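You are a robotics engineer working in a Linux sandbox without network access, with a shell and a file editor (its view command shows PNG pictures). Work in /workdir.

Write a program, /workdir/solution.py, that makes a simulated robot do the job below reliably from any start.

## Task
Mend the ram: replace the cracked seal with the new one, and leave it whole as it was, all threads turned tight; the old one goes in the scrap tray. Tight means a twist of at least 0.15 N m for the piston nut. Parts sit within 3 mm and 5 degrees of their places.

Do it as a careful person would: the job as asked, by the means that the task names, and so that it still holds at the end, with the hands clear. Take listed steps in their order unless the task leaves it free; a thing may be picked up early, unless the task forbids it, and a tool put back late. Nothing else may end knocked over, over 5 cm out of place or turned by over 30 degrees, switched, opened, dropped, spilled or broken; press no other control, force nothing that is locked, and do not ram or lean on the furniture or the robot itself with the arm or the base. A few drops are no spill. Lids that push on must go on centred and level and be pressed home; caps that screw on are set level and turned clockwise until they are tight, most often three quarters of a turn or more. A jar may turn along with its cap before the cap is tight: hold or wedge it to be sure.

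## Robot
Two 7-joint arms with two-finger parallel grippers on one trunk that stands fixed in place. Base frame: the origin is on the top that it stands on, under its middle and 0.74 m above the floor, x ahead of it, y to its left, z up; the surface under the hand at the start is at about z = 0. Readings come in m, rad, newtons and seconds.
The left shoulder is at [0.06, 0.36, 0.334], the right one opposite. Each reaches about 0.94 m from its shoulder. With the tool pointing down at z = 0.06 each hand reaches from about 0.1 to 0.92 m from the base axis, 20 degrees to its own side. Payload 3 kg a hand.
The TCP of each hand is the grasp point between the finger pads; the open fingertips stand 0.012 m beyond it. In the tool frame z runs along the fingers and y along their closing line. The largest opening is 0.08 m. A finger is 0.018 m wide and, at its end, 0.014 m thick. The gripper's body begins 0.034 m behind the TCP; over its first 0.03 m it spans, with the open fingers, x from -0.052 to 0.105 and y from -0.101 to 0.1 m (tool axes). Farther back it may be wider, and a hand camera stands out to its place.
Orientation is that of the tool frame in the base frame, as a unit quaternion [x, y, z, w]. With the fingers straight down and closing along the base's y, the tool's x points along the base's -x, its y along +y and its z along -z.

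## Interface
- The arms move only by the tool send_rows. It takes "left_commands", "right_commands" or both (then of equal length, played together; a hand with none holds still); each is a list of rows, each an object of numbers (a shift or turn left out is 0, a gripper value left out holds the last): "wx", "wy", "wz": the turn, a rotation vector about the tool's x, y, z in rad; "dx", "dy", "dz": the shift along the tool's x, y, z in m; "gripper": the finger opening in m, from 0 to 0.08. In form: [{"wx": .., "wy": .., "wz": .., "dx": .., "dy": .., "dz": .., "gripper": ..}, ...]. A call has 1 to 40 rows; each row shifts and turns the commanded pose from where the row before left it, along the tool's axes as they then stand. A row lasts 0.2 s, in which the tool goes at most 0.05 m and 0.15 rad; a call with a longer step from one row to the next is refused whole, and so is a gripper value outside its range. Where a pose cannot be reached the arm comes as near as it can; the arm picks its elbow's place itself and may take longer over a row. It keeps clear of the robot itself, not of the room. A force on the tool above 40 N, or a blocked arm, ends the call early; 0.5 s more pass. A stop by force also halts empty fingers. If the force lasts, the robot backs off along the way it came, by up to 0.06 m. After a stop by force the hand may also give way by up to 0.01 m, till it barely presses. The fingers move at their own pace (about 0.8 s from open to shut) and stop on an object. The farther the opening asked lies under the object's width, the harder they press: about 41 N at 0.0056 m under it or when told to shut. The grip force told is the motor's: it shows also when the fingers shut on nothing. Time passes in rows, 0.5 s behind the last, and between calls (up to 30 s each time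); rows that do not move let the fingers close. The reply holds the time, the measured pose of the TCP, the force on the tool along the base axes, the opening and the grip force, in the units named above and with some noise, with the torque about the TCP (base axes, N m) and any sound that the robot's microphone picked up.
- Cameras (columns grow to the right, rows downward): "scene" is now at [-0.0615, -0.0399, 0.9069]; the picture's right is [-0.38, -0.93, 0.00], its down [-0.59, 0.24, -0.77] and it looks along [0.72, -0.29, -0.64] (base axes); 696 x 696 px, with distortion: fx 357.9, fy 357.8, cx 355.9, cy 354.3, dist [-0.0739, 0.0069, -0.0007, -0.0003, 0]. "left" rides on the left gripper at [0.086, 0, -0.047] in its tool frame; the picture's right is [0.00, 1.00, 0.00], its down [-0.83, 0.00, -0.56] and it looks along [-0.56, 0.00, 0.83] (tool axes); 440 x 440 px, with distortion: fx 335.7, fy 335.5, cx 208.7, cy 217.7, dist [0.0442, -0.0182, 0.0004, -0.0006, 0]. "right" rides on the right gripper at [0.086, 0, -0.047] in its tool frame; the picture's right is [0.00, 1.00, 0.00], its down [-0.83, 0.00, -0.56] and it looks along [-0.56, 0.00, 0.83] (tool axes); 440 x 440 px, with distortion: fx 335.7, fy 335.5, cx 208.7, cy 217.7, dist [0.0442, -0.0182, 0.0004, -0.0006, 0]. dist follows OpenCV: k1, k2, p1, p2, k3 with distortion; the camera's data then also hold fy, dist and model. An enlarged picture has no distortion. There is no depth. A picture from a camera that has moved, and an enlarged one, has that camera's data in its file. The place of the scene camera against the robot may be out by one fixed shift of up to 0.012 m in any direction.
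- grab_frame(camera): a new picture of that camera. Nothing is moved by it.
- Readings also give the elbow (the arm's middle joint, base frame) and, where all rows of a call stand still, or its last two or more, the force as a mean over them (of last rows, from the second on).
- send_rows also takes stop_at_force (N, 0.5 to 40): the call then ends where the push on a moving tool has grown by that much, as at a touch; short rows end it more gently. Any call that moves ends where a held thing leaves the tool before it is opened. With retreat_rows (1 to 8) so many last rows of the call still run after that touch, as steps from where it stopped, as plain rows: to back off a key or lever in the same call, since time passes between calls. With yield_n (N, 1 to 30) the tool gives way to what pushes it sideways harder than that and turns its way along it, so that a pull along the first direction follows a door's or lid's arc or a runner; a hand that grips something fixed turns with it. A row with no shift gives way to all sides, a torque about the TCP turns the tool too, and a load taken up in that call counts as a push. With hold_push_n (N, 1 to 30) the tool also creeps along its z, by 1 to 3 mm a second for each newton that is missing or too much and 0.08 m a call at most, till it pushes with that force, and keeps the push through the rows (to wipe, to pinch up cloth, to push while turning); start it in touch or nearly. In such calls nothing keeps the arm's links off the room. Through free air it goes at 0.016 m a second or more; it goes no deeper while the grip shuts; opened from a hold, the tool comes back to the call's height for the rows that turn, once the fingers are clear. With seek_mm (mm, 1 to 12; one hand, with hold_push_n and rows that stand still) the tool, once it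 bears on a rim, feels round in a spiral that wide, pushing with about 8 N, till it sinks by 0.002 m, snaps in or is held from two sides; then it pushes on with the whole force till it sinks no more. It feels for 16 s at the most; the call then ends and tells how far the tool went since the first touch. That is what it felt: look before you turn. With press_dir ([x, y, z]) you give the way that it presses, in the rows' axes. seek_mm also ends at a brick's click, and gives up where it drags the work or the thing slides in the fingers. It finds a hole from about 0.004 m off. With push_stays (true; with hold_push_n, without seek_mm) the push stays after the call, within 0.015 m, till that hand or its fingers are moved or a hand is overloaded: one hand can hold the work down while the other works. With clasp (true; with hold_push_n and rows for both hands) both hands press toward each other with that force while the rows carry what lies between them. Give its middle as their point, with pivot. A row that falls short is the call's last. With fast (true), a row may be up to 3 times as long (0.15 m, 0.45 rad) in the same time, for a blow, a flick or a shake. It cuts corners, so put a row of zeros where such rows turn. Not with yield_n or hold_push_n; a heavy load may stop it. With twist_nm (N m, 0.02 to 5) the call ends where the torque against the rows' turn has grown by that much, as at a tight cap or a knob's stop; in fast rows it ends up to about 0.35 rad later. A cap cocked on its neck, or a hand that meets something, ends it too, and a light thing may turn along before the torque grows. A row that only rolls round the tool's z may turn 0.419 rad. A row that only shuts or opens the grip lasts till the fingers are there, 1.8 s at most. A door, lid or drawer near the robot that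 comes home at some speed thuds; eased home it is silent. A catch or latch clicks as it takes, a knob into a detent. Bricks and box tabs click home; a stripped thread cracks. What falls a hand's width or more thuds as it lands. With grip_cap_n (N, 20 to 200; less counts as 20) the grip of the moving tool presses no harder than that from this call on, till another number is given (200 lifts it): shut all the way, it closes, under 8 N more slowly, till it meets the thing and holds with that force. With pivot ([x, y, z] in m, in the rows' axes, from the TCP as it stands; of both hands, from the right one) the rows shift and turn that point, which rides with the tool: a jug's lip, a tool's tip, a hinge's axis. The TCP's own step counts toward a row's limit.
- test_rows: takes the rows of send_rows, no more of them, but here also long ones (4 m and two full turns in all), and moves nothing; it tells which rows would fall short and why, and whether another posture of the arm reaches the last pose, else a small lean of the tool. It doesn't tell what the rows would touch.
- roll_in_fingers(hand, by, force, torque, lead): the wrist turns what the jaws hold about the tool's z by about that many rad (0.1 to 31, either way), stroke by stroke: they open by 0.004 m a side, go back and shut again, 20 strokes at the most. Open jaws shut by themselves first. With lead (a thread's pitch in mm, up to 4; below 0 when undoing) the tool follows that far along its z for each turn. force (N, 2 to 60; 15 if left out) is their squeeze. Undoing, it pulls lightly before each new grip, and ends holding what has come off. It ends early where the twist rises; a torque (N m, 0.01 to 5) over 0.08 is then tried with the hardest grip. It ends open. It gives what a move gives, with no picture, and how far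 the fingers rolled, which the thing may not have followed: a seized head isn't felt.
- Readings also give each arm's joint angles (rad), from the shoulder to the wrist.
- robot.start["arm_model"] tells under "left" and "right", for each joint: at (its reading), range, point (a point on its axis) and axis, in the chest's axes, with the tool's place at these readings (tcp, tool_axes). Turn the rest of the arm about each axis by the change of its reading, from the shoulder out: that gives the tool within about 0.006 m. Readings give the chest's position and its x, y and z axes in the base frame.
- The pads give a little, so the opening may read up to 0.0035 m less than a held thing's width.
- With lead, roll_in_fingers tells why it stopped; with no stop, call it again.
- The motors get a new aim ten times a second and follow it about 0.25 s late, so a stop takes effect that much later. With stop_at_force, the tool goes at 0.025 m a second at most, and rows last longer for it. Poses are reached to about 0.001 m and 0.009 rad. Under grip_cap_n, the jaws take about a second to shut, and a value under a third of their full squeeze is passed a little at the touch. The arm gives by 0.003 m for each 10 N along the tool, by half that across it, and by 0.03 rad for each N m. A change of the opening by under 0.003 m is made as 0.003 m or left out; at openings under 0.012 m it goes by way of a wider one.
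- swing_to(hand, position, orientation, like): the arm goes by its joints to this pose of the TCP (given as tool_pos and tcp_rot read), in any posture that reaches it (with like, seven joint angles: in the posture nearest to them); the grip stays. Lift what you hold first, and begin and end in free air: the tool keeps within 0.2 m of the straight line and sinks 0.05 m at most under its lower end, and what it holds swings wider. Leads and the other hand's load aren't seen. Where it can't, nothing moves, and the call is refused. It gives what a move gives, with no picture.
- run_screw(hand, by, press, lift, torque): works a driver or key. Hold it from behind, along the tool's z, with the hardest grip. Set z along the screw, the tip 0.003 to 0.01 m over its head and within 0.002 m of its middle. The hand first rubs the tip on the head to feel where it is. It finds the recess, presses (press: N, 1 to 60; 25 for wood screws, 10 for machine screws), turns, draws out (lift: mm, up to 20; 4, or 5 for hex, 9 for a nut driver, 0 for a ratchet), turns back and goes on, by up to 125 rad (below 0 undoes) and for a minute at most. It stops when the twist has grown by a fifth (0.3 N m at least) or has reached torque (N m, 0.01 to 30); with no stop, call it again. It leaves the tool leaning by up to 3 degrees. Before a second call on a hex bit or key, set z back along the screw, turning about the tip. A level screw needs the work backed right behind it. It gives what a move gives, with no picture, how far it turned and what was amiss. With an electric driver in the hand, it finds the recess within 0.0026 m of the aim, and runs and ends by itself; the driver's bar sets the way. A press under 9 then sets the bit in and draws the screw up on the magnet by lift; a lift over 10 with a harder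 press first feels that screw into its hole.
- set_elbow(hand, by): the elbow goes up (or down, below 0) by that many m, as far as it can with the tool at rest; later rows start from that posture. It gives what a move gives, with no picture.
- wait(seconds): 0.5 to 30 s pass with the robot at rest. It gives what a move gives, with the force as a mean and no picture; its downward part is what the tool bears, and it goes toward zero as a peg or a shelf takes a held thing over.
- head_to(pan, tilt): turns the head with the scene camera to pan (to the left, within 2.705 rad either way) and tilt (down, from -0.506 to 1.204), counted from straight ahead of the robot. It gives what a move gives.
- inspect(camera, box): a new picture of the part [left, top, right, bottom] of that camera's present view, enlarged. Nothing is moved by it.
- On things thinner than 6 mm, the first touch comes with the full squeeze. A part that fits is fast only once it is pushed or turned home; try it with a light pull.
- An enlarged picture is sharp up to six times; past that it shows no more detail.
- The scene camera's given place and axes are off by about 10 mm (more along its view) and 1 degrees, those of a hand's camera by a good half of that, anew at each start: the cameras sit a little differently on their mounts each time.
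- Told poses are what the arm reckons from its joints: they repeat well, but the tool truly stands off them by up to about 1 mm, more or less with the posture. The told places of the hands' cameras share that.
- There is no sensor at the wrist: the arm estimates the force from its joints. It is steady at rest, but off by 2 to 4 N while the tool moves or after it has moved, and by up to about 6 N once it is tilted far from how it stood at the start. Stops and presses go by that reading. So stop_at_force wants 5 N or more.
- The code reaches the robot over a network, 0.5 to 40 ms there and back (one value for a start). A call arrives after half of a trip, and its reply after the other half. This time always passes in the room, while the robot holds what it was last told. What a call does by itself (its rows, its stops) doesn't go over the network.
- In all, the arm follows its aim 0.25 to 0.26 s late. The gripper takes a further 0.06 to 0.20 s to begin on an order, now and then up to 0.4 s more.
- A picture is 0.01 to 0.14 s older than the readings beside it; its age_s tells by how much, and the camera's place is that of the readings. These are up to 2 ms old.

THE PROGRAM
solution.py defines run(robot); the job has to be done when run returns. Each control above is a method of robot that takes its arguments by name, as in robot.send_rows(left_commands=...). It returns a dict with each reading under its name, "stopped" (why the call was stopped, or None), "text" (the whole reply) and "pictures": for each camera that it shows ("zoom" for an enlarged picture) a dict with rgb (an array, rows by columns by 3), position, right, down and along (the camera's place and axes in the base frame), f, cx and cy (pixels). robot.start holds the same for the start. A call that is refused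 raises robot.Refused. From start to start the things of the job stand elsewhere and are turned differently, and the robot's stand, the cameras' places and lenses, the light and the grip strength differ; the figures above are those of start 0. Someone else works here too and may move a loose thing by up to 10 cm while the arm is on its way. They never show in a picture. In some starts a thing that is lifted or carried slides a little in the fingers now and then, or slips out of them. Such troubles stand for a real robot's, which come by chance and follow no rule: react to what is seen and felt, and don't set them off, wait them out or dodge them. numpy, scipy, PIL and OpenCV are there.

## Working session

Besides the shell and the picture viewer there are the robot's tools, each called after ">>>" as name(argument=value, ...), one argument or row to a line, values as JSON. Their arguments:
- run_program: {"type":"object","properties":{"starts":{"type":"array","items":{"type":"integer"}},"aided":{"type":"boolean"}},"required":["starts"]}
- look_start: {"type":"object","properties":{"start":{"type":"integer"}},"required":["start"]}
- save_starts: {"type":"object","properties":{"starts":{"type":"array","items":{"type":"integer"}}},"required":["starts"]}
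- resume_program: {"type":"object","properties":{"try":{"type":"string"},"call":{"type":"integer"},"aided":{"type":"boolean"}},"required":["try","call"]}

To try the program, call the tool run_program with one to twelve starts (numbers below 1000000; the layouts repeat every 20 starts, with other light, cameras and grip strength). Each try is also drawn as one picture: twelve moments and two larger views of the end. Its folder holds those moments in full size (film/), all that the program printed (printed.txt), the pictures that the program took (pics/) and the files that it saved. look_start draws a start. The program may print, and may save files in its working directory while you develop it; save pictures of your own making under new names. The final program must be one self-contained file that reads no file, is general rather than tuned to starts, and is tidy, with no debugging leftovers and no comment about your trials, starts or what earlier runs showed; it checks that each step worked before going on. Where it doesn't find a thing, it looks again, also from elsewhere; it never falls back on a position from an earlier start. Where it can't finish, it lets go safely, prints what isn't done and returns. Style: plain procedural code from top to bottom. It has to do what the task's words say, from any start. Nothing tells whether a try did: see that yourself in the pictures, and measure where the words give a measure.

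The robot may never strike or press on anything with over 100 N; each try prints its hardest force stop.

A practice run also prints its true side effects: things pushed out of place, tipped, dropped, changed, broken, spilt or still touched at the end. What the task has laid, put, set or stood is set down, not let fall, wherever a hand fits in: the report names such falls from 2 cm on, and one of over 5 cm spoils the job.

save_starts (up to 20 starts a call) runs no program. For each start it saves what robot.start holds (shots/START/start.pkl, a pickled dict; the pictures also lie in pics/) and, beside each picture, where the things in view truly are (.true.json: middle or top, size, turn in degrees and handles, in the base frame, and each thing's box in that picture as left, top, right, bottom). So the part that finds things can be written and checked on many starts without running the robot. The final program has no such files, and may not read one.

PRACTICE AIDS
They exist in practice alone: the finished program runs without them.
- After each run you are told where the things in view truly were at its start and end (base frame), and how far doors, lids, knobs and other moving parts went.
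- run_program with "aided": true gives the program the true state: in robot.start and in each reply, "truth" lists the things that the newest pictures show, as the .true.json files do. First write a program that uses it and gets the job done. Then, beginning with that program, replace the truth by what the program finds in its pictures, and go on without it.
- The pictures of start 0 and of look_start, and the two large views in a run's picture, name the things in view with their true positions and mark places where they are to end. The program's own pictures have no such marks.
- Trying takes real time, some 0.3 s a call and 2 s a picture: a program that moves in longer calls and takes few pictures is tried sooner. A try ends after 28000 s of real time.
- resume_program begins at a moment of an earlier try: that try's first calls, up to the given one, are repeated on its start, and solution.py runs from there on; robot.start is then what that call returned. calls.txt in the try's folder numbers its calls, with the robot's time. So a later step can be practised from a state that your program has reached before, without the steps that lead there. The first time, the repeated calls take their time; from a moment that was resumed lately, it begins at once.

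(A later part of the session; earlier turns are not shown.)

```bash
cd /workdir && wc -l dev/src/*.py && cat dev/mk.sh && cat dev/src/70_job.py
```

```text
   248 dev/src/10_head.py
   138 dev/src/20_arm.py
   258 dev/src/30_move.py
   280 dev/src/40_see.py
   433 dev/src/50_find.py
   334 dev/src/60_handle.py
   466 dev/src/70_job.py
  2157 total
#!/bin/bash
# mk.sh [final|dev] extra...
cd /workdir/dev; m=$1; shift
if [ $m = final ]; then cat src/*.py > ../solution.py; else cat src/*.py hooks.py "$@" > ../solution.py; fi
python -m py_compile ../solution.py && wc -l ../solution.py; rm -rf ../__pycache__


# ---------------------------------------------------------------- stripping the piston

def lean_for(name):
    return 0.0 if name == NUT else LEAN


def push_for(name, light=15):
    """The new seal is a push fit; the other parts are loose."""
    return 30 if name == NEW_SEAL else light


def clearing(name):
    """How far a part has to rise from its seat to be well clear of the rod."""
    return UP * (ROD_TOP + 0.012 - PARTS[name]['seat'])


def rod_ways(name, hand, leans=None):
    places, axes = grips(name, seated(name, ARMS[hand]['ram']), leans or [lean_for(name)])
    return approaches(hand, places, axes, clearing(name), gape_for(name), bench_solids(('stack',)))


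def choose_hands():
    """Gives the nut and the rings each to the hand that gets at them more easily."""
    for names in ([NUT], [NEW_SEAL, *RINGS, OLD_SEAL]):
        costs = {hand: sum(([way['cost'] for way in rod_ways(name, hand)] + [20.0] * 3)[2] for name in names[:2]) for hand in OTHER}
        STATE['hand'].update(dict.fromkeys(names, min(costs, key=costs.get)))


def over_rod(name):
    """Takes the open hand over a part on the rod; tells the approach, a view from there and the ram's pose in that."""
    hand = STATE['hand'][name]
    middle = (ARMS[hand]['low'][6] + ARMS[hand]['high'][6]) / 2
    ways = sorted(rod_ways(name, hand), key=lambda way: way['cost'] + abs(way['there'][6] - middle) * (name == NUT))
    way = first_reached(ways)
    if way is None:
        raise Unfinished(f'no way to the {name} is free')
    return way, *aim_at_rod(way)


def aim_at_rod(way):
    """From the start of an approach, looks at the ram and corrects the approach; tells the view and the ram's pose."""
    hand = way['hand']
    view = picture(hand)
    ram = find_rod(view)
    way['pose'] = shifted(way['pose'], ram[0] - ARMS[hand]['ram'][0])
    move(hand, shifted(way['pose'], way['away']))
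    return view, ram


def press_on(hand, name, force):
    """Presses two fingertips on a ring on the rod; tells how far above its seat it is (below zero where it is not there)."""
    place, axes = pose_of(hand)
    place[2] = fingertips(axes, LEAN, PARTS[name]['seat'] + PARTS[name]['height'])[2]
    if pose_of(hand)[0][2] < place[2] + 0.008:
        settle(hand, (place + UP * 0.009, axes))
    open_to(hand, max(width_of(name) - 0.01, 0.02))
    settle(hand, (place * (1, 1, 0) + UP * pose_of(hand)[0][2], axes))
    above = bear_down(hand, pose_of(hand)[0][2] - place[2], force)
    move(hand, (place + clearing(name), axes), 0.015)
    return above


def feel_for_nut(way, ram):
    """Shuts the fingers round the end of the rod, where the nut may hang cocked, and lifts it if it comes;
    tells whether it was there."""
    hand, rise, top = way['hand'], UP * THREAD_TURNS * PITCH, shifted(way['pose'], way['away'])
    open_to(hand, 0.044)
    there = close_on(hand, NUT, shifted(seated(NUT, ram), rise), shifted(way['pose'], rise), 2 * PARTS[NUT]['outer'])
    if not move(hand, top, 0.005, stop_at_force=15):
        open_to(hand, 0.044)
        move(hand, top)
    return there


def recover(name, near):
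    """Finds a part that has got away near a place, on the rod or on the bench."""
    LYING.pop(name, None)
    for hand in OTHER:
        open_to(hand, 0.08)
    its_turn = all(PARTS[other]['seat'] < PARTS[name]['seat'] for other in STATE['on rod'])
    if its_turn and off_rod(near) < 0.03 + 1.5 * near[2]:
        askew = find_askew(name) if goes_on_hub(name) else None
        if askew:
            LYING[name] = askew
            return
        way, view, ram = over_rod(name)
        if name == NUT:
            above = THREAD_TURNS * PITCH if find_nut(view, ram) or feel_for_nut(way, ram) else -np.inf
        else:
            above = press_on(way['hand'], name, push_for(name))
        if still_holds(way['hand']):
            return put_down(way['hand'], name)
        if above > -0.0025:
            STATE['on rod'].append(name)
            STATE['above'] = above * (above > 0.0018)
            return
    search(name, near)


def draw_off(name):
    """Lifts a loose ring off the rod, from its seat or from where it has caught above that."""
    way, _, ram = over_rod(name)
    hand, top, above = way['hand'], shifted(way['pose'], way['away']), UP * STATE['above']
    if above.any():
        open_to(hand, 0.08)
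    if close_on(hand, name, shifted(seated(name, ram), above), shifted(way['pose'], above), width_of(name) * above.any()):
        move(hand, top, 0.01, stop_at_force=15)
        if pose_of(hand)[0][2] < top[0][2] - 0.005:
            if still_holds(hand):
                move(hand, way['pose'], 0.01, stop_at_force=10)
            open_to(hand, gape_for(name))
    move(hand, top, 0.02)
    return hand


def grip_nut():
    """Shuts the fingers on two flats of the nut on the rod; tells the approach, and how far above its seat they have it."""
    way, view, ram = over_rod(NUT)
    seat, nut = seated(NUT, ram), find_nut(view, ram)
    nut = nut or seat
    rise = min(nut[0][2] - seat[0][2], THREAD_TURNS * PITCH) * (nut[0][2] > seat[0][2] + 0.003)
    grip = way['pose'][0] + UP * rise, turned(UP * wrapped(bearing(nut[1][:, 0]) - bearing(ram[1][:, 0]), np.pi / 3)) @ way['pose'][1]
    move(way['hand'], (way['pose'][0] + way['away'], grip[1]))
    for more in (0.0, 0.003, 0.006):
        if close_on(way['hand'], NUT, shifted(seat, UP * (rise + more)), shifted(grip, UP * more)):
            break
    return way, rise + more


def leave_nut(way):
    """Takes the hand up from the thread and rolls its wrist back."""
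    hand = way['hand']
    lift(hand, (way['pose'][0] + way['away'] - pose_of(hand)[0])[2], 0.005, stop_at_force=15)
    unwind(hand, way['before'])


def unscrew(name):
    """Turns the nut off its thread and lifts it."""
    way, _ = grip_nut()
    hand = way['hand']
    for _ in range(6 * still_holds(hand)):
        call('roll_in_fingers', hand=hand, by=-25.0, force=30, torque=1.0, lead=-1000 * PITCH)
        if opening_of(hand) < NUT_FLATS + 0.004 and STATE['readings'][hand + '_grasp_force'] > 8:
            send(hand, [{'gripper': 0.0}])
            break
    else:
        open_to(hand, gape_for(name))
    leave_nut(way)
    return hand


def holding_ways(hand):
    """Ways to hold the piston body down by its flange, coming in from the side."""
    ways = []
    for lean, height in ((np.radians(70), 0.05), (np.radians(76), 0.053)):
        axes = pointing(circle_of(24), lean)
        ways += approaches(hand, ARMS[hand]['ram'][0] + fingertips(axes, lean, height), axes,
                           UP * 0.015 - 0.07 * heading(circle_of(24)), 0.07, bench_solids(('stack',)))
    return ways


def pulling_pairs(pulls):
    """Pairs of a way to hold the body and one of some ways to grip a seal across its rim that leave each other room."""
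    pairs = []
    for holder in OTHER:
        theirs = [pull for pull in pulls if pull['hand'] != holder and pull['opening'] > 0.05][:100]
        for holding in holding_ways(holder)[:12] if theirs else []:
            body, across = hand_boxes(holding['pose']) + finger_boxes(holding['pose'], 0.05), holding['pose'][1][:, 1]
            for pull in [pull for pull in theirs if pull['pose'][1][:, 1] @ across < 0.3]:
                place, axes = pull['pose']
                hands = hand_room(place + np.linspace(0, 1, 4)[:, None] * pull['away'],
                                  np.tile(axes, (4, 1, 1)), pull['opening'], body)
                cost = holding['cost'] + pull['cost'] + 3 * tightness(3 * hands.min() - 0.009) + 2 * axes[:, 1] @ across
                if np.isfinite(cost):
                    cost += tightness(min(arm_room(pull['hand'], np.array([pull['there'], pull['before']]), (), holding[key]).min()
                                          for key in ('there', 'before')))
                    pairs += [dict(cost=cost, holding=holding, pull=pull)] * bool(np.isfinite(cost))
    return easiest_first(pairs)


def first_pair_reached(pairs):
    """Takes both hands to the start of the first pair of approaches that works out, and tells which; None if there is none."""
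    for _ in range(8):
        if not pairs:
            break
        holding, pull = pairs[0]['holding'], pairs[0]['pull']
        open_to(pull['hand'], pull['opening'])
        failed = holding if not first_reached([holding]) else pull if not stand_off(pull) else None
        if failed is None:
            return pairs[0]
        pairs = [pair for pair in pairs if differs(failed, pair['holding']) and differs(failed, pair['pull'])]
    return None


def pull_off(name, pulls):
    """Draws a seal off the piston body, from its seat or from where it hangs, while the other hand holds
    the body down; tells the hand that drew, or None where the two cannot both get there."""
    pair = first_pair_reached(pulling_pairs(pulls))
    if pair is None:
        return None
    holding, way, hangs, above = pair['holding'], pair['pull'], name in LYING, UP * STATE['above']
    holder, hand = holding['hand'], way['hand']
    pose = LYING.pop(name) if hangs else shifted(seated(name, aim_at_rod(way)[1]), above)
    about = width_of(name) if hangs or above.any() else None
    if move(holder, holding['pose'], 0.01, stop_at_force=12):
        settle(holder, holding['pose'])
        send(holder, [{'gripper': 0.0}])
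        if abs(opening_of(holder) - 0.048) < 0.004 and close_on(hand, name, pose, shifted(way['pose'], above), about):
            lift(hand, HUB_TOP + 0.008 - PARTS[name]['seat'], 0.003)
            if not still_holds(hand) or held_pose(hand)[0][2] < pose[0][2] + 0.02:
                open_to(hand, gape_for(name))
    move(hand, shifted(way['pose'], way['away']), 0.015)
    open_to(holder, 0.07)
    move(holder, shifted(holding['pose'], holding['away']), 0.02)
    rest(holder)
    return hand


def unseat(name):
    hand = pull_off(name, [way for hand in OTHER for way in rod_ways(name, hand, [LEAN, np.radians(58)])])
    if hand is None:
        raise Unfinished('the hands cannot both get at the piston')
    return hand


def strip(name):
    """Takes the topmost part off the rod and lays it on the bench, clear of the ram."""
    for _ in range(14):
        if name in STATE['on rod']:
            hand = (unscrew if name == NUT else draw_off if name in RINGS else unseat)(name)
            STATE['on rod'].remove(name)
            STATE['above'] = 0.0
            put_down(hand, name, tray_grip() if name == OLD_SEAL else None)
        elif off_rod(LYING[name][0]) < 0.13:
            shift(name)
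        else:
            return
    raise Unfinished(f'the {name} does not come off')


# ---------------------------------------------------------------- the scrap tray

def tray_places():
    """Places for the old seal in the tray, and what it costs to let go a little above the floor."""
    tray = FIXED['tray']
    places = np.concatenate([patch((-0.025, 0, 0.025), (-0.012, 0, 0.012), rise) for rise in (0, 0.008)])
    return tray[0] + places @ tray[1].T + UP * TRAY_FLOOR, 250 * places[:, 2]


def tray_grip():
    """The hand and the lean with which the old seal is best set into the tray."""
    if 'tray' not in FIXED:
        raise Unfinished('the scrap tray is not to be seen')
    costs, (spots, extra) = {}, tray_places()
    for hand, lean in itertools.product(OTHER, np.radians((0, 16, 32))):
        places, axes = grips(OLD_SEAL, (UP * PARTS[OLD_SEAL]['height'] / 2, FIXED['tray'][1]), [lean])
        cost = postures(hand, (spots[:, None] + places).reshape(-1, 3), np.tile(axes, (len(spots), 1, 1)),
                        width_of(OLD_SEAL) + 0.008, bench_solids((OLD_SEAL,)))[1]
        costs[hand, lean] = np.minimum(np.sort(cost + np.repeat(extra, len(places)))[:4], 20).sum()
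    return min(costs, key=costs.get)


def in_tray():
    return (OLD_SEAL in LYING and 'tray' in FIXED
            and (np.abs((LYING[OLD_SEAL][0] - FIXED['tray'][0]) @ FIXED['tray'][1]) < (0.05, 0.035, 0.02)).all())


def over_tray(hand):
    """Brings the held seal over the tray, as a last look finds that; tells the way down, or None."""
    for _ in range(4):
        (spots, extra), sides = tray_places(), bearing(FIXED['tray'][1][:, 0]) + circle_of(24)
        way = first_reached(approaches(hand, *laying(hand, spots, sides), UP * 0.09, width_of(OLD_SEAL) + 0.008,
                                       bench_solids(), np.repeat(extra, len(sides))))
        if way is None:
            return None
        view, known = picture(hand), FIXED['tray']
        view['screens'] += part_solids(OLD_SEAL, held_pose(hand))
        quality, tray = sight(view, 'tray', known, 0.03, 0.15)
        if quality < 0.6:
            map_bench()
            continue
        FIXED['tray'] = tray
        if np.linalg.norm(tray[0] - known[0]) + 0.05 * np.linalg.norm(turn_of(tray[1].T @ known[1])) < 0.004:
            return way
    return None


def scrap_old_seal():
    """Sets the cracked seal down in the tray; where it has fallen in, it is taken up and set down properly if a hand gets at it."""
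    for _ in range(5):
        hand, lean = tray_grip()
        if in_tray() and not loose_ways(OLD_SEAL):
            return
        if not fetch(OLD_SEAL, hand, lean):
            strip(OLD_SEAL)
            continue
        way = over_tray(hand)
        if way is None:
            put_down(hand, OLD_SEAL)
        elif not set_down(way, TRAY_FLOOR):
            recover(OLD_SEAL, pose_of(hand)[0])
        elif in_tray():
            return
    if not in_tray():
        raise Unfinished('the cracked seal is not in the scrap tray')


# ---------------------------------------------------------------- building it up again

def line_up(hand, name):
    """Brings the held part level and right over the rod or the hub, by sight; tells whether it is."""
    height = (HUB_TOP + 0.02 if goes_on_hub(name) else ROD_TOP + 0.008) + PARTS[name]['height'] / 2
    for _ in range(4):
        view = picture(hand)
        quality, pose = find_held(view, name, held_pose(hand))
        if quality < 0.45 or tilt_of(pose[1]) > 0.2:
            return False
        place, axes = pose_of(hand)
        ARMS[hand]['holds'] = name, ((pose[0] - place) @ axes, axes.T @ pose[1])
        screens = part_solids(name, pose)
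        middle = (find_hub(view, name, screens) if goes_on_hub(name) else find_rod(view, screens))[0]
        goal = carrying(hand, middle + UP * height, facing(pose[1][:, 2]).T @ pose[1])
        if move(hand, goal, 0.01, stop_at_force=12):
            settle(hand, goal)
        if not still_holds(hand):
            return False
        if np.linalg.norm((goal[0] - place) * (1, 1, 0.25)) < 0.0015:
            break
    return True


def thread_on(hand, name, height, force):
    """Lowers the held part till its middle is at a height; tells whether it went over the end of the rod or the hub."""
    entry = (HUB_TOP if goes_on_hub(name) else ROD_TOP) + PARTS[name]['height'] / 2 - height
    for feel in (False, True, True):
        if feel:
            send(hand, [{}] * 3, hold_push_n=max(force, 8), seek_mm=3, press_dir=(-UP @ pose_of(hand)[1]).tolist())
        short = bear_down(hand, held_pose(hand)[0][2] - height, force) if still_holds(hand) else np.inf
        if short < 0.45 * entry or not still_holds(hand):
            return still_holds(hand)
    return False


def tighten(hand):
    """Turns the gripped nut on till its flats lever the jaws apart, which takes more twist than the job asks for."""
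    narrowest = opening_of(hand)
    for _ in range(16):
        send(hand, [{'wz': 0.03}] * 3)
        narrowest = min(narrowest, opening_of(hand))
        if opening_of(hand) > narrowest + 0.001:
            return True
    return False


def screw_tight(way):
    """Runs the nut down from the start of its thread; tells whether it is tight on the washer."""
    hand = way['hand']
    for strokes in (3, 1, 1, 1):
        for _ in range(strokes):
            if call('roll_in_fingers', hand=hand, by=14.0, force=20, torque=0.25, lead=1000 * PITCH)['stopped']:
                break
        open_to(hand, gape_for(NUT))
        leave_nut(way)
        way, rise = grip_nut()
        tight = still_holds(hand) and not rise and tighten(hand)
        if tight or not still_holds(hand):
            break
    open_to(hand, gape_for(NUT))
    leave_nut(way)
    return tight


def put_on(name):
    """Brings the held part to its seat and lets go; tells whether it sits there."""
    hand, ram = STATE['hand'][name], ARMS[STATE['hand'][name]]['ram']
    seat = seated(name, ram)[0] + UP * THREAD_TURNS * PITCH * (name == NUT)
    turns = ram[1] @ turned(UP * circle_of(6 if name == NUT else 24)[:, None])
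    away = clearing(name) + seated(name, ram)[0] - seat
    way = first_reached(approaches(hand, *carrying(hand, seat, turns), away, gape_for(name), bench_solids(('stack',))))
    if way is None:
        return False
    top = pose_of(hand)
    if not (line_up(hand, name) and thread_on(hand, name, seat[2], push_for(name, 5))):
        if not still_holds(hand):
            open_to(hand, gape_for(name))
        lift(hand, top[0][2] + 0.006 - pose_of(hand)[0][2], 0.01)
        return False
    if name == NUT:
        return screw_tight(way)
    open_to(hand, gape_for(name))
    return abs(press_on(hand, name, push_for(name))) < 0.0018


def mount(name):
    """Takes a part from the bench to its seat."""
    hand = STATE['hand'][name]
    for _ in range(6):
        if fetch(name, hand, lean_for(name)):
            if put_on(name):
                STATE['on rod'].append(name)
                return
            put_down(hand, name)
        if name in STATE['on rod']:
            if not STATE['above']:
                return
            strip(name)
    raise Unfinished(f'the {name} does not go onto its seat')


def lay_ready(name):
    """Sees to it that a part lies where its hand can take it, and that nothing is put in the way."""
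    for _ in range(8):
        ways = square_ways(name, STATE['hand'][name], LEAN) if name in LYING else []
        if ways and ways[0]['cost'] < 5:
            STATE['kept free'] += hand_boxes(ways[0]['pose']) + finger_boxes(ways[0]['pose'], 0.08)
            return
        shift(name, (STATE['hand'][name], LEAN))


def check_tray():
    place = LYING[OLD_SEAL][0]
    quality, LYING[OLD_SEAL] = look_closely(OLD_SEAL, place)
    if quality < 0.65:
        search(OLD_SEAL, place)
    if not in_tray():
        map_bench()
    if not in_tray():
        scrap_old_seal()


def let_go():
    for hand in sorted(OTHER, key=still_holds):
        try:
            if still_holds(hand):
                park(hand)
            open_to(hand, 0.08)
            rest(hand)
        except Exception as reason:
            print(f'The {hand} hand stays where it is: {reason}.')


def run(robot):
    STATE.update({'robot': robot, 'readings': robot.start, 'on rod': [NUT, *RINGS, OLD_SEAL], 'hand': {},
                  'above': 0.0, 'kept free': [], 'random': np.random.default_rng(0)})
    MOUNT.update({camera: np.zeros(6) for camera in ('scene', *OTHER)})
    for hand in OTHER:
        load_arm(hand, robot.start)
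    try:
        survey()
        choose_hands()
        lay_ready(NEW_SEAL)
        STATE['first view'] = overview()['colours']
        for name in [NUT, *RINGS, OLD_SEAL]:
            strip(name)
        scrap_old_seal()
        for name in [NEW_SEAL, *RINGS[::-1], NUT]:
            mount(name)
        check_tray()
        print('The ram is whole again, with the new seal; the cracked one lies in the scrap tray.')
    except Exception as reason:
        missing = ', '.join(name for name in [NEW_SEAL, *RINGS, NUT] if name not in STATE['on rod'])
        print(f'Not done: {reason}. Not on the rod: {missing or "nothing"}. '
              f'The cracked seal is {"" if in_tray() else "not "}in the scrap tray.')
    let_go()
```

```bash
cd /workdir && cat dev/src/10_head.py dev/src/20_arm.py
```

```text
"""Mend the ram: strip the piston, swap its cracked seal for the new one and build it up again.

The scene camera gives the lie of the bench, the hand cameras (calibrated on the ram) the exact
places. Every move is checked against a model of the arms and of what stands on the bench.
Lengths are in metres, angles in radians; a pose is a pair (position, axes as columns).
"""
import itertools

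import cv2
import numpy as np
from scipy.sparse.csgraph import dijkstra
from scipy.spatial.transform import Rotation

UP = np.array([0.0, 0.0, 1.0])
LEVEL = np.eye(3)
FLIP = np.diag([1.0, -1.0, -1.0])
ORIGIN = (np.zeros(3), LEVEL)
OTHER = {'right': 'left', 'left': 'right'}

# The parts: height of the underside when in place, own height, outer and bore radius, how far
# above the underside the fingers end, and the colour.
PARTS = {
    'piston nut': dict(seat=0.1505, height=0.014, outer=0.0125, bore=0.0063, bite=0.003, colour='steel'),
    'thick washer': dict(seat=0.1455, height=0.005, outer=0.016, bore=0.0075, bite=0.0008, colour='steel'),
    'cushion sleeve': dict(seat=0.1255, height=0.020, outer=0.013, bore=0.0075, bite=0.004, colour='brass'),
    'buffer ring': dict(seat=0.1165, height=0.009, outer=0.019, bore=0.0075, bite=0.002, colour='red'),
    'piston plate': dict(seat=0.1065, height=0.010, outer=0.0245, bore=0.0075, bite=0.002, colour='steel'),
    'guide ring': dict(seat=0.098, height=0.008, outer=0.025, bore=0.0186, bite=0.002, colour='dark'),
    'backing ring': dict(seat=0.092, height=0.006, outer=0.0255, bore=0.0186, bite=0.0017, colour='white'),
    'cracked seal': dict(seat=0.082, height=0.010, outer=0.0255, bore=0.0186, bite=0.0025, colour='tan'),
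    'new seal': dict(seat=0.082, height=0.010, outer=0.0257, bore=0.0186, bite=0.002, colour='azure'),
}
NUT, OLD_SEAL, NEW_SEAL = 'piston nut', 'cracked seal', 'new seal'
RINGS = ['thick washer', 'cushion sleeve', 'buffer ring', 'piston plate', 'guide ring', 'backing ring']
ROD_TOP, HUB_TOP, HUB_RADIUS = 0.169, 0.1065, 0.018
NUT_FLATS, PITCH, THREAD_TURNS = 0.019, 0.00175, 6.05
BOLTS = list(itertools.product((-0.063, 0.063), (-0.043, 0.043)))
MAST = [((-0.035, -0.035, 0), (0.035, 0.035, 0.085)), ((-0.11, -0.028, 0.08), (0.075, 0.028, 0.107)),
        ((-0.12, -0.022, 0.1), (0.018, 0.022, 0.4)), ((-0.2, -0.03, 0.4), (-0.015, 0.03, 0.8))]
SHEET_LEAN, SHEET_HEIGHT, TRAY_FLOOR = np.radians(26), 0.297, 0.004

# Leaning this far, the palm passes the rod and the hand still stays off the bench.
LEAN = np.radians(48)
REST = np.array([0.0, -0.6, -1.2, 2.0, -0.5, 1.5, 0.3])
LEG = np.array([0.6, 0.6, 0.8, 0.6, 1.1, 0.9, 2.0])  # how far each joint goes in one swing

# The right arm above its foot, stretched upright, as balls (link, x, y, z from the shoulder, radius).
# The left arm is its mirror image.
ARM_BALLS = np.array([
    (0, 0, 0, -0.19, 0.07), (1, 0, 0, -0.11, 0.065), (1, 0, -0.07, 0, 0.06),
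    (2, 0, 0.07, 0, 0.06), (2, 0, 0, 0.12, 0.065), (3, 0, 0, 0.22, 0.06), (3, 0.08, 0.055, 0.316, 0.058),
    (4, 0.08, -0.055, 0.316, 0.058), (4, 0, 0, 0.41, 0.06), (5, 0, 0.01, 0.48, 0.06), (5, 0, 0.07, 0.55, 0.04),
    (5, 0, 0.085, 0.62, 0.04), (5, 0, 0.075, 0.7, 0.055), (6, 0, 0, 0.7, 0.055), (6, -0.088, 0, 0.665, 0.05),
    (6, -0.088, 0, 0.72, 0.05), (7, -0.088, 0, 0.78, 0.048), (7, -0.088, 0, 0.845, 0.045),
    (7, -0.088, 0.07, 0.835, 0.045), (7, -0.088, -0.07, 0.835, 0.045), (7, 0.002, 0, 0.848, 0.025),
    (7, -0.088, 0.04, 0.9, 0.022), (7, -0.088, -0.04, 0.9, 0.022)])
BALL_LINK = ARM_BALLS[:, 0].astype(int)
BALL_RADIUS = ARM_BALLS[:, 4]
GIVE = 0.0003       # how far the arm gives for each newton
LEAST_STEP = 0.001  # how finely it reaches a place
ROOMY = 0.03        # more room than this is no better
SWING_ROOM = 0.02   # the room that a swing by the joints needs
EDGE = 0.06         # change of log colour per pixel that makes an edge

STATE = {}     # the robot, its last readings, and how the job stands
ARMS = {}      # for each hand: the arm's model, what it holds, where it finds the ram
MOUNT = {}     # for each camera: its shift and turn on its mount
WOOD = {}      # for each camera: the colour of the bench
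FIXED = {}     # poses of the ram, the leaflet, the tray, the block and the tube
LYING = {}     # poses of the loose parts on the bench


class Unfinished(Exception):
    """The job cannot be carried on."""


# ---------------------------------------------------------------- geometry

def turned(vector):
    return Rotation.from_rotvec(vector).as_matrix()


def turn_of(matrix):
    return Rotation.from_matrix(matrix).as_rotvec()


def unit(vector):
    return vector / np.maximum(np.linalg.norm(vector, axis=-1, keepdims=True), 1e-12)


def wrapped(angle, period=2 * np.pi):
    return (angle + period / 2) % period - period / 2


def heading(angle):
    return np.stack([np.cos(angle), np.sin(angle), 0 * angle], -1)


def bearing(vector):
    return np.arctan2(vector[..., 1], vector[..., 0])


def circle_of(count):
    return np.arange(count) * 2 * np.pi / count


def pointing(azimuth, lean):
    """Tool axes with the fingers leaning from straight down toward an azimuth, camera in front."""
    ahead = heading(azimuth)
    x = ahead * np.cos(lean) + UP * np.sin(lean)
    z = ahead * np.sin(lean) - UP * np.cos(lean)
    return np.stack([x, np.cross(z, x), z], -1)


def facing(axis):
    """Axes whose z is the given one, turned as little as can be from level."""
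    across = np.cross(UP, axis)
    size = np.linalg.norm(across, axis=-1, keepdims=True)
    return turned(unit(across + [1e-9, 0, 0]) * np.arctan2(size, axis[..., 2:]))


def tilt_of(axes):
    return float(np.arccos(np.clip(axes[2, 2], -1, 1)))


def solid(pose, low, high, margin, radius=0.0, wall=None):
    """A box in a pose's axes; a radius rounds it outward in x and y, a wall makes it hollow."""
    low, high = np.array(low, float), np.array(high, float)
    return dict(middle=pose[0] + pose[1] @ (low + high) / 2, axes=pose[1], half=(high - low) / 2,
                margin=margin, radius=radius, wall=wall)


def round_solid(pose, low, high, radius, margin, wall=None):
    return solid(pose, (0, 0, low), (0, 0, high), margin, radius, wall)


def distance(points, thing):
    """Signed distance of points from a solid."""
    x, y, z = np.moveaxis(np.abs((points - thing['middle']) @ thing['axes']) - thing['half'], -1, 0)
    flat = np.hypot(np.maximum(x, 0), np.maximum(y, 0)) + np.minimum(np.maximum(x, y), 0) - thing['radius']
    if thing['wall']:
        flat = np.maximum(flat, -flat - thing['wall'])
    return np.hypot(np.maximum(flat, 0), np.maximum(z, 0)) + np.minimum(np.maximum(flat, z), 0)


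def room_for(points, radii, solids):
    """For each set of balls, the least room to the solids beyond their margins."""
    room = np.full(len(points), ROOMY)
    if not len(points):
        return room
    middle = points.mean(1)
    reach = (np.linalg.norm(points - middle[:, None], axis=2) + radii).max()
    for thing in solids:
        near = distance(middle, thing) < reach + ROOMY + thing['margin']
        if near.any():
            room[near] = np.minimum(room[near], (distance(points[near], thing) - radii).min(1) - thing['margin'])
    return room


def skin_of(boxes, spacing):
    """Points on the faces of boxes."""
    points = []
    for box in boxes:
        grid = np.array(list(itertools.product(*[np.linspace(-1, 1, int(2 * half / spacing) + 2) for half in box['half']])))
        points.append(box['middle'] + (grid[(np.abs(grid) == 1).any(1)] * box['half']) @ box['axes'].T)
    return np.vstack(points)


def hand_boxes(pose):
    """The gripper's body with its camera, for a pose of the tool."""
    camera = (pose[0] + pose[1] @ (0.086, 0, -0.047), pose[1] @ turned((0, -0.594, 0)))
    boxes = [((-0.02, -0.102, -0.06), (0.02, 0.102, -0.034)), ((-0.03, -0.102, -0.1), (0.03, 0.102, -0.06)),
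             ((-0.052, -0.016, -0.08), (-0.03, 0.016, -0.0455)), ((0.03, -0.006, -0.1), (0.085, 0.006, -0.066)),
             ((-0.042, -0.042, -0.155), (0.042, 0.042, -0.1)), ((-0.022, -0.09, -0.135), (0.022, 0.09, -0.1))]
    return [solid(pose, low, high, 0.0) for low, high in boxes] + [solid(camera, (-0.013, -0.013, -0.025), (0.013, 0.013, 0.001), 0.0)]


def finger_boxes(pose, opening):
    boxes = []
    for side, (width, thickness, back, front) in itertools.product(
            (1, -1), ((0.009, 0.014, -0.009, 0.012), (0.01, 0.02, -0.02, -0.009), (0.0105, 0.027, -0.036, -0.02))):
        near, far = sorted((side * opening / 2, side * (opening / 2 + thickness)))
        boxes.append(solid(pose, (-width, near, back), (width, far, front), 0.0))
    return boxes


HAND_SKIN = skin_of(hand_boxes(ORIGIN), 0.013)
BENCH = solid(ORIGIN, (-2, -2, -1), (2, 2, 0), 0.0)


# ---------------------------------------------------------------- what stands on the bench

def part_solids(name, pose, margin=0.002):
    """A part's pose is that of its middle."""
    top, outer, bore = PARTS[name]['height'] / 2, PARTS[name]['outer'], PARTS[name]['bore']
    steps = [(top, NUT_FLATS / 2), (0.002 - top, outer)] if name == NUT else [(top, outer)]
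    return [round_solid(pose, -top, height, radius, margin, radius - bore) for height, radius in steps]


def seated(name, ram):
    return ram[0] + UP * (PARTS[name]['seat'] + PARTS[name]['height'] / 2), ram[1]


def stack_solids(ram):
    """The rod with all that is on it."""
    return ([round_solid(ram, 0.03, ROD_TOP, 0.005, 0.006), round_solid(ram, 0.06, 0.082, 0.025, 0.004),
             round_solid(ram, 0.06, HUB_TOP, HUB_RADIUS, 0.004)]
            + [thing for name in STATE['on rod'] for thing in part_solids(name, seated(name, ram), 0.004)])


def sheet_of(leaflet):
    return leaflet[0], leaflet[1] @ turned((-SHEET_LEAN, 0, 0))


def solids_of(name, pose):
    """What stands fast on the bench, as solids."""
    if name == 'ram':
        return ([solid(pose, (-0.075, -0.055, 0), (0.075, 0.055, 0.012), 0.002),
                 solid(pose, (-0.04, -0.026, 0), (0.04, 0.026, 0.038), 0.002)]
                + [solid(pose, (x - 0.006, -0.032, 0.019), (x + 0.006, 0.032, 0.032), 0.001) for x in (-0.028, 0.028)]
                + [round_solid((pose[0] + pose[1] @ (*bolt, 0), LEVEL), 0, 0.02, 0.006, 0.002) for bolt in BOLTS])
    if name == 'leaflet':
        return [solid(sheet_of(pose), (-0.21, 0, 0), (0.21, 0.06, SHEET_HEIGHT), 0.012),
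                solid(pose, (-0.21, 0.13, 0), (0.21, 0.195, 0.2), 0.012)]
    if name == 'tray':
        return [solid(pose, (-0.07, -0.055, 0), (0.07, 0.055, 0.032), 0.003, wall=0.003)]
    if name == 'block':
        return [solid(pose, (-0.04, -0.04, 0), (0.04, 0.04, 0.01), 0.0015), round_solid(pose, 0, 0.016, 0.015, 0.0015)]
    return [solid(pose, (-0.125, -0.04, 0), (0.125, 0.04, 0.09), 0.015)]


def feet():
    """What the head's mast and the arms stand on."""
    solids = [round_solid(ORIGIN, 0, 0.055, 0.05, 0.005)]
    for foot in [(arm['shoulder'] * (1, 1, 0), LEVEL) for arm in ARMS.values()]:
        solids += [round_solid(foot, 0, 0.14, 0.07, 0.025), solid(foot, (-0.15, -0.078, 0), (0, 0.078, 0.13), 0.006),
                   solid(foot, (-0.15, -0.09, 0), (0.008, 0.09, 0.02), 0.003)]
    return solids


def bench_solids(without=()):
    """All that a hand has to keep clear of, the head's mast included, but for the things named."""
    solids = feet() + [solid(ORIGIN, low, high, 0.007) for low, high in MAST if 'mast' not in without]
    for name, pose in FIXED.items():
        solids += solids_of(name, pose) * (name not in without)
    if 'ram' in FIXED and 'stack' not in without:
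        solids += stack_solids(FIXED['ram'])
    return solids + [thing for name, pose in LYING.items() if name not in without for thing in part_solids(name, pose)]


# ---------------------------------------------------------------- the arms

def load_arm(hand, start):
    model, chest = start['arm_model'][hand], np.array(start['chest position'])
    low, high = np.array(model['range']).T
    arm = ARMS[hand] = dict(
        at=np.array(model['at']), low=low, high=high, point=np.array(model['point']) + chest,
        axis=unit(np.array(model['axis'])), tcp=np.array(model['tcp']) + chest,
        tool=turned(turn_of(np.array(model['tool_axes']).T)), ram=None, holds=None, gripped=0.0)
    arm['shoulder'] = arm['point'][0]
    turns, shifts = links(hand, np.zeros((1, 7)))
    upright = arm['shoulder'] + ARM_BALLS[:, 1:4] * (1, 1 if hand == 'right' else -1, 1)
    arm['balls'] = np.einsum('kji,kj->ki', turns[0, BALL_LINK], upright - shifts[0, BALL_LINK])


def links(hand, joints):
    """How each link is turned and shifted from where the arm's model has it."""
    arm = ARMS[hand]
    own = turned(((joints - arm['at'])[..., None] * arm['axis']).reshape(-1, 3)).reshape(-1, 7, 3, 3)
    slide = arm['point'] - np.einsum('nkij,kj->nki', own, arm['point'])
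    turns, shifts = np.tile(LEVEL, (len(joints), 8, 1, 1)), np.zeros((len(joints), 8, 3))
    for k in range(7):
        shifts[:, k + 1] = shifts[:, k] + (turns[:, k] @ slide[:, k, :, None])[..., 0]
        turns[:, k + 1] = turns[:, k] @ own[:, k]
    return turns, shifts


def tool_at(hand, joints):
    turns, shifts = links(hand, np.atleast_2d(joints))
    return turns[:, 7] @ ARMS[hand]['tcp'] + shifts[:, 7], turns[:, 7] @ ARMS[hand]['tool']


def balls_at(hand, joints):
    turns, shifts = links(hand, np.atleast_2d(joints))
    return np.einsum('nkij,kj->nki', turns[:, BALL_LINK], ARMS[hand]['balls']) + shifts[:, BALL_LINK]


def strain(hand, joints):
    """How awkward postures are (near the joints' ends, twisted, or with a straight wrist), and its slope."""
    arm = ARMS[hand]
    above, below = np.exp((arm['low'] - joints) / 0.15), np.exp((joints - arm['high']) / 0.15)
    cost, slope = 3 * (above + below).sum(1), 20 * (below - above)
    straight = np.exp(-(joints[:, 5] / 0.25) ** 2)
    slope[:, 2] += 0.6 * joints[:, 2]
    slope[:, 5] -= 32 * joints[:, 5] * straight
    return cost + 0.3 * joints[:, 2] ** 2 + straight, slope


def solve_joints(hand, places, axes, joints, steps, ease=0.15):
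    """Joint angles for tool poses, from given ones on, and whether they get there."""
    arm = ARMS[hand]
    joints = np.array(joints, float)
    low, high = np.minimum(arm['low'] + 0.03, joints), np.maximum(arm['high'] - 0.03, joints)
    stuck = np.zeros(joints.shape, bool)
    for step in range(steps + 1):
        turns, shifts = links(hand, joints)
        tcp = turns[:, 7] @ arm['tcp'] + shifts[:, 7]
        miss = np.hstack([places - tcp, 0.3 * turn_of(axes @ (turns[:, 7] @ arm['tool']).transpose(0, 2, 1))])
        if step == steps:
            return joints, np.linalg.norm(miss, axis=1) < 0.002
        about = np.einsum('nkij,kj->nki', turns[:, :7], arm['axis'])
        through = np.einsum('nkij,kj->nki', turns[:, :7], arm['point']) + shifts[:, :7]
        effect = np.concatenate([np.cross(about, tcp[:, None] - through), 0.3 * about], 2) * ~stuck[..., None]
        relief = -ease * np.clip(strain(hand, joints)[1], -1, 1) * (step < 0.7 * steps)
        rest = miss - np.einsum('nki,nk->ni', effect, relief)
        change = relief + (effect @ np.linalg.solve(effect.transpose(0, 2, 1) @ effect + 2e-4 * np.eye(6), rest[..., None]))[..., 0]
        joints += change * np.minimum(1, 0.5 / np.maximum(np.abs(change).max(1, keepdims=True), 1e-9))
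        stuck = (joints < low) | (joints > high)
        joints = np.clip(joints, low, high)


def first_guesses(hand, places, axes):
    """Three postures for each pose to start from, with the last joint already rolled about right."""
    arm = ARMS[hand]
    swing = bearing(places - 0.2 * axes[:, :, 2] - arm['shoulder']) * arm['axis'][0, 2]
    guesses = []
    for twist, bend in ((0.0, 1.3), (2.0, 0.8), (-2.0, 0.8)):
        joints = np.column_stack([swing, np.tile((0.2, 0, 2.2, twist, bend, 0), (len(places), 1))])
        wanted = tool_at(hand, joints)[1].transpose(0, 2, 1) @ axes
        roll = np.arctan2(wanted[:, 1, 0] - wanted[:, 0, 1], wanted[:, 0, 0] + wanted[:, 1, 1]) * roll_sense(hand)
        middle = (arm['low'][6] + arm['high'][6]) / 2
        joints[:, 6] = middle + wrapped(roll - middle)
        guesses.append(np.clip(joints, arm['low'] + 0.03, arm['high'] - 0.03))
    return guesses


def roll_sense(hand):
    return np.sign(ARMS[hand]['axis'][6] @ ARMS[hand]['tool'][:, 2])


def hand_room(places, axes, opening, solids, load=()):
    """Room round the hand and its load; none if it would go into the bench."""
    skin = np.vstack([HAND_SKIN, skin_of(finger_boxes(ORIGIN, opening), 0.007), *load])
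    rooms = []
    for first in range(0, len(places), 500):
        points = places[first:first + 500, None] + skin @ axes[first:first + 500].transpose(0, 2, 1)
        above = (points[:, :len(HAND_SKIN), 2].min(1) > 0.003) & (points[:, :, 2].min(1) > -0.002)
        rooms.append(np.where(above, room_for(points, 0.0, solids), -1))
    return np.concatenate(rooms)


def gaps(balls, these, others, those):
    apart = np.linalg.norm(balls[:, these, None] - others[:, None, those], axis=3)
    return (apart - BALL_RADIUS[these, None] - BALL_RADIUS[those]).min((1, 2))


def arm_room(hand, joints, solids, other):
    """Room round the arm: to the bench and its things, to itself, and to the other arm's posture."""
    balls, others = balls_at(hand, joints), balls_at(OTHER[hand], other)
    arm = (BALL_LINK > 2) & (BALL_LINK < 7)
    return np.min([room_for(balls[:, arm], BALL_RADIUS[arm] + 0.008, solids),
                   (balls[:, arm, 2] - BALL_RADIUS[arm]).min(1) - 0.01,
                   gaps(balls, BALL_LINK >= 6, balls, BALL_LINK <= 3) - 0.012,
                   gaps(balls, BALL_LINK < 7, others, BALL_LINK >= 0) - 0.015,
                   gaps(balls, BALL_LINK == 7, others, BALL_LINK < 7) - 0.015], 0)


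def tightness(room):
    return np.where(room > 0, 2 * (1 - np.minimum(room, ROOMY) / ROOMY) ** 2, np.inf)


def postures(hand, places, axes, opening, solids, like=None):
    """The easiest posture for each tool pose, and its cost (infinite where there is none)."""
    cost = tightness(hand_room(places, axes, opening, solids))
    best, least = np.zeros((len(places), 7)), np.full(len(places), np.inf)
    free = np.flatnonzero(np.isfinite(cost) & (np.linalg.norm(places - ARMS[hand]['shoulder'], axis=1) < 0.97))
    if not len(free):
        return best, least
    guesses = first_guesses(hand, places[free], axes[free]) if like is None else [np.broadcast_to(like, best.shape)[free]]
    for guess in guesses:
        joints, there = solve_joints(hand, places[free], axes[free], guess, 40 if like is None else 20)
        total = np.where(there, cost[free] + strain(hand, joints)[0] + tightness(arm_room(hand, joints, solids, REST)), np.inf)
        better = total < least[free]
        best[free[better]], least[free[better]] = joints[better], total[better]
    return best, least
```

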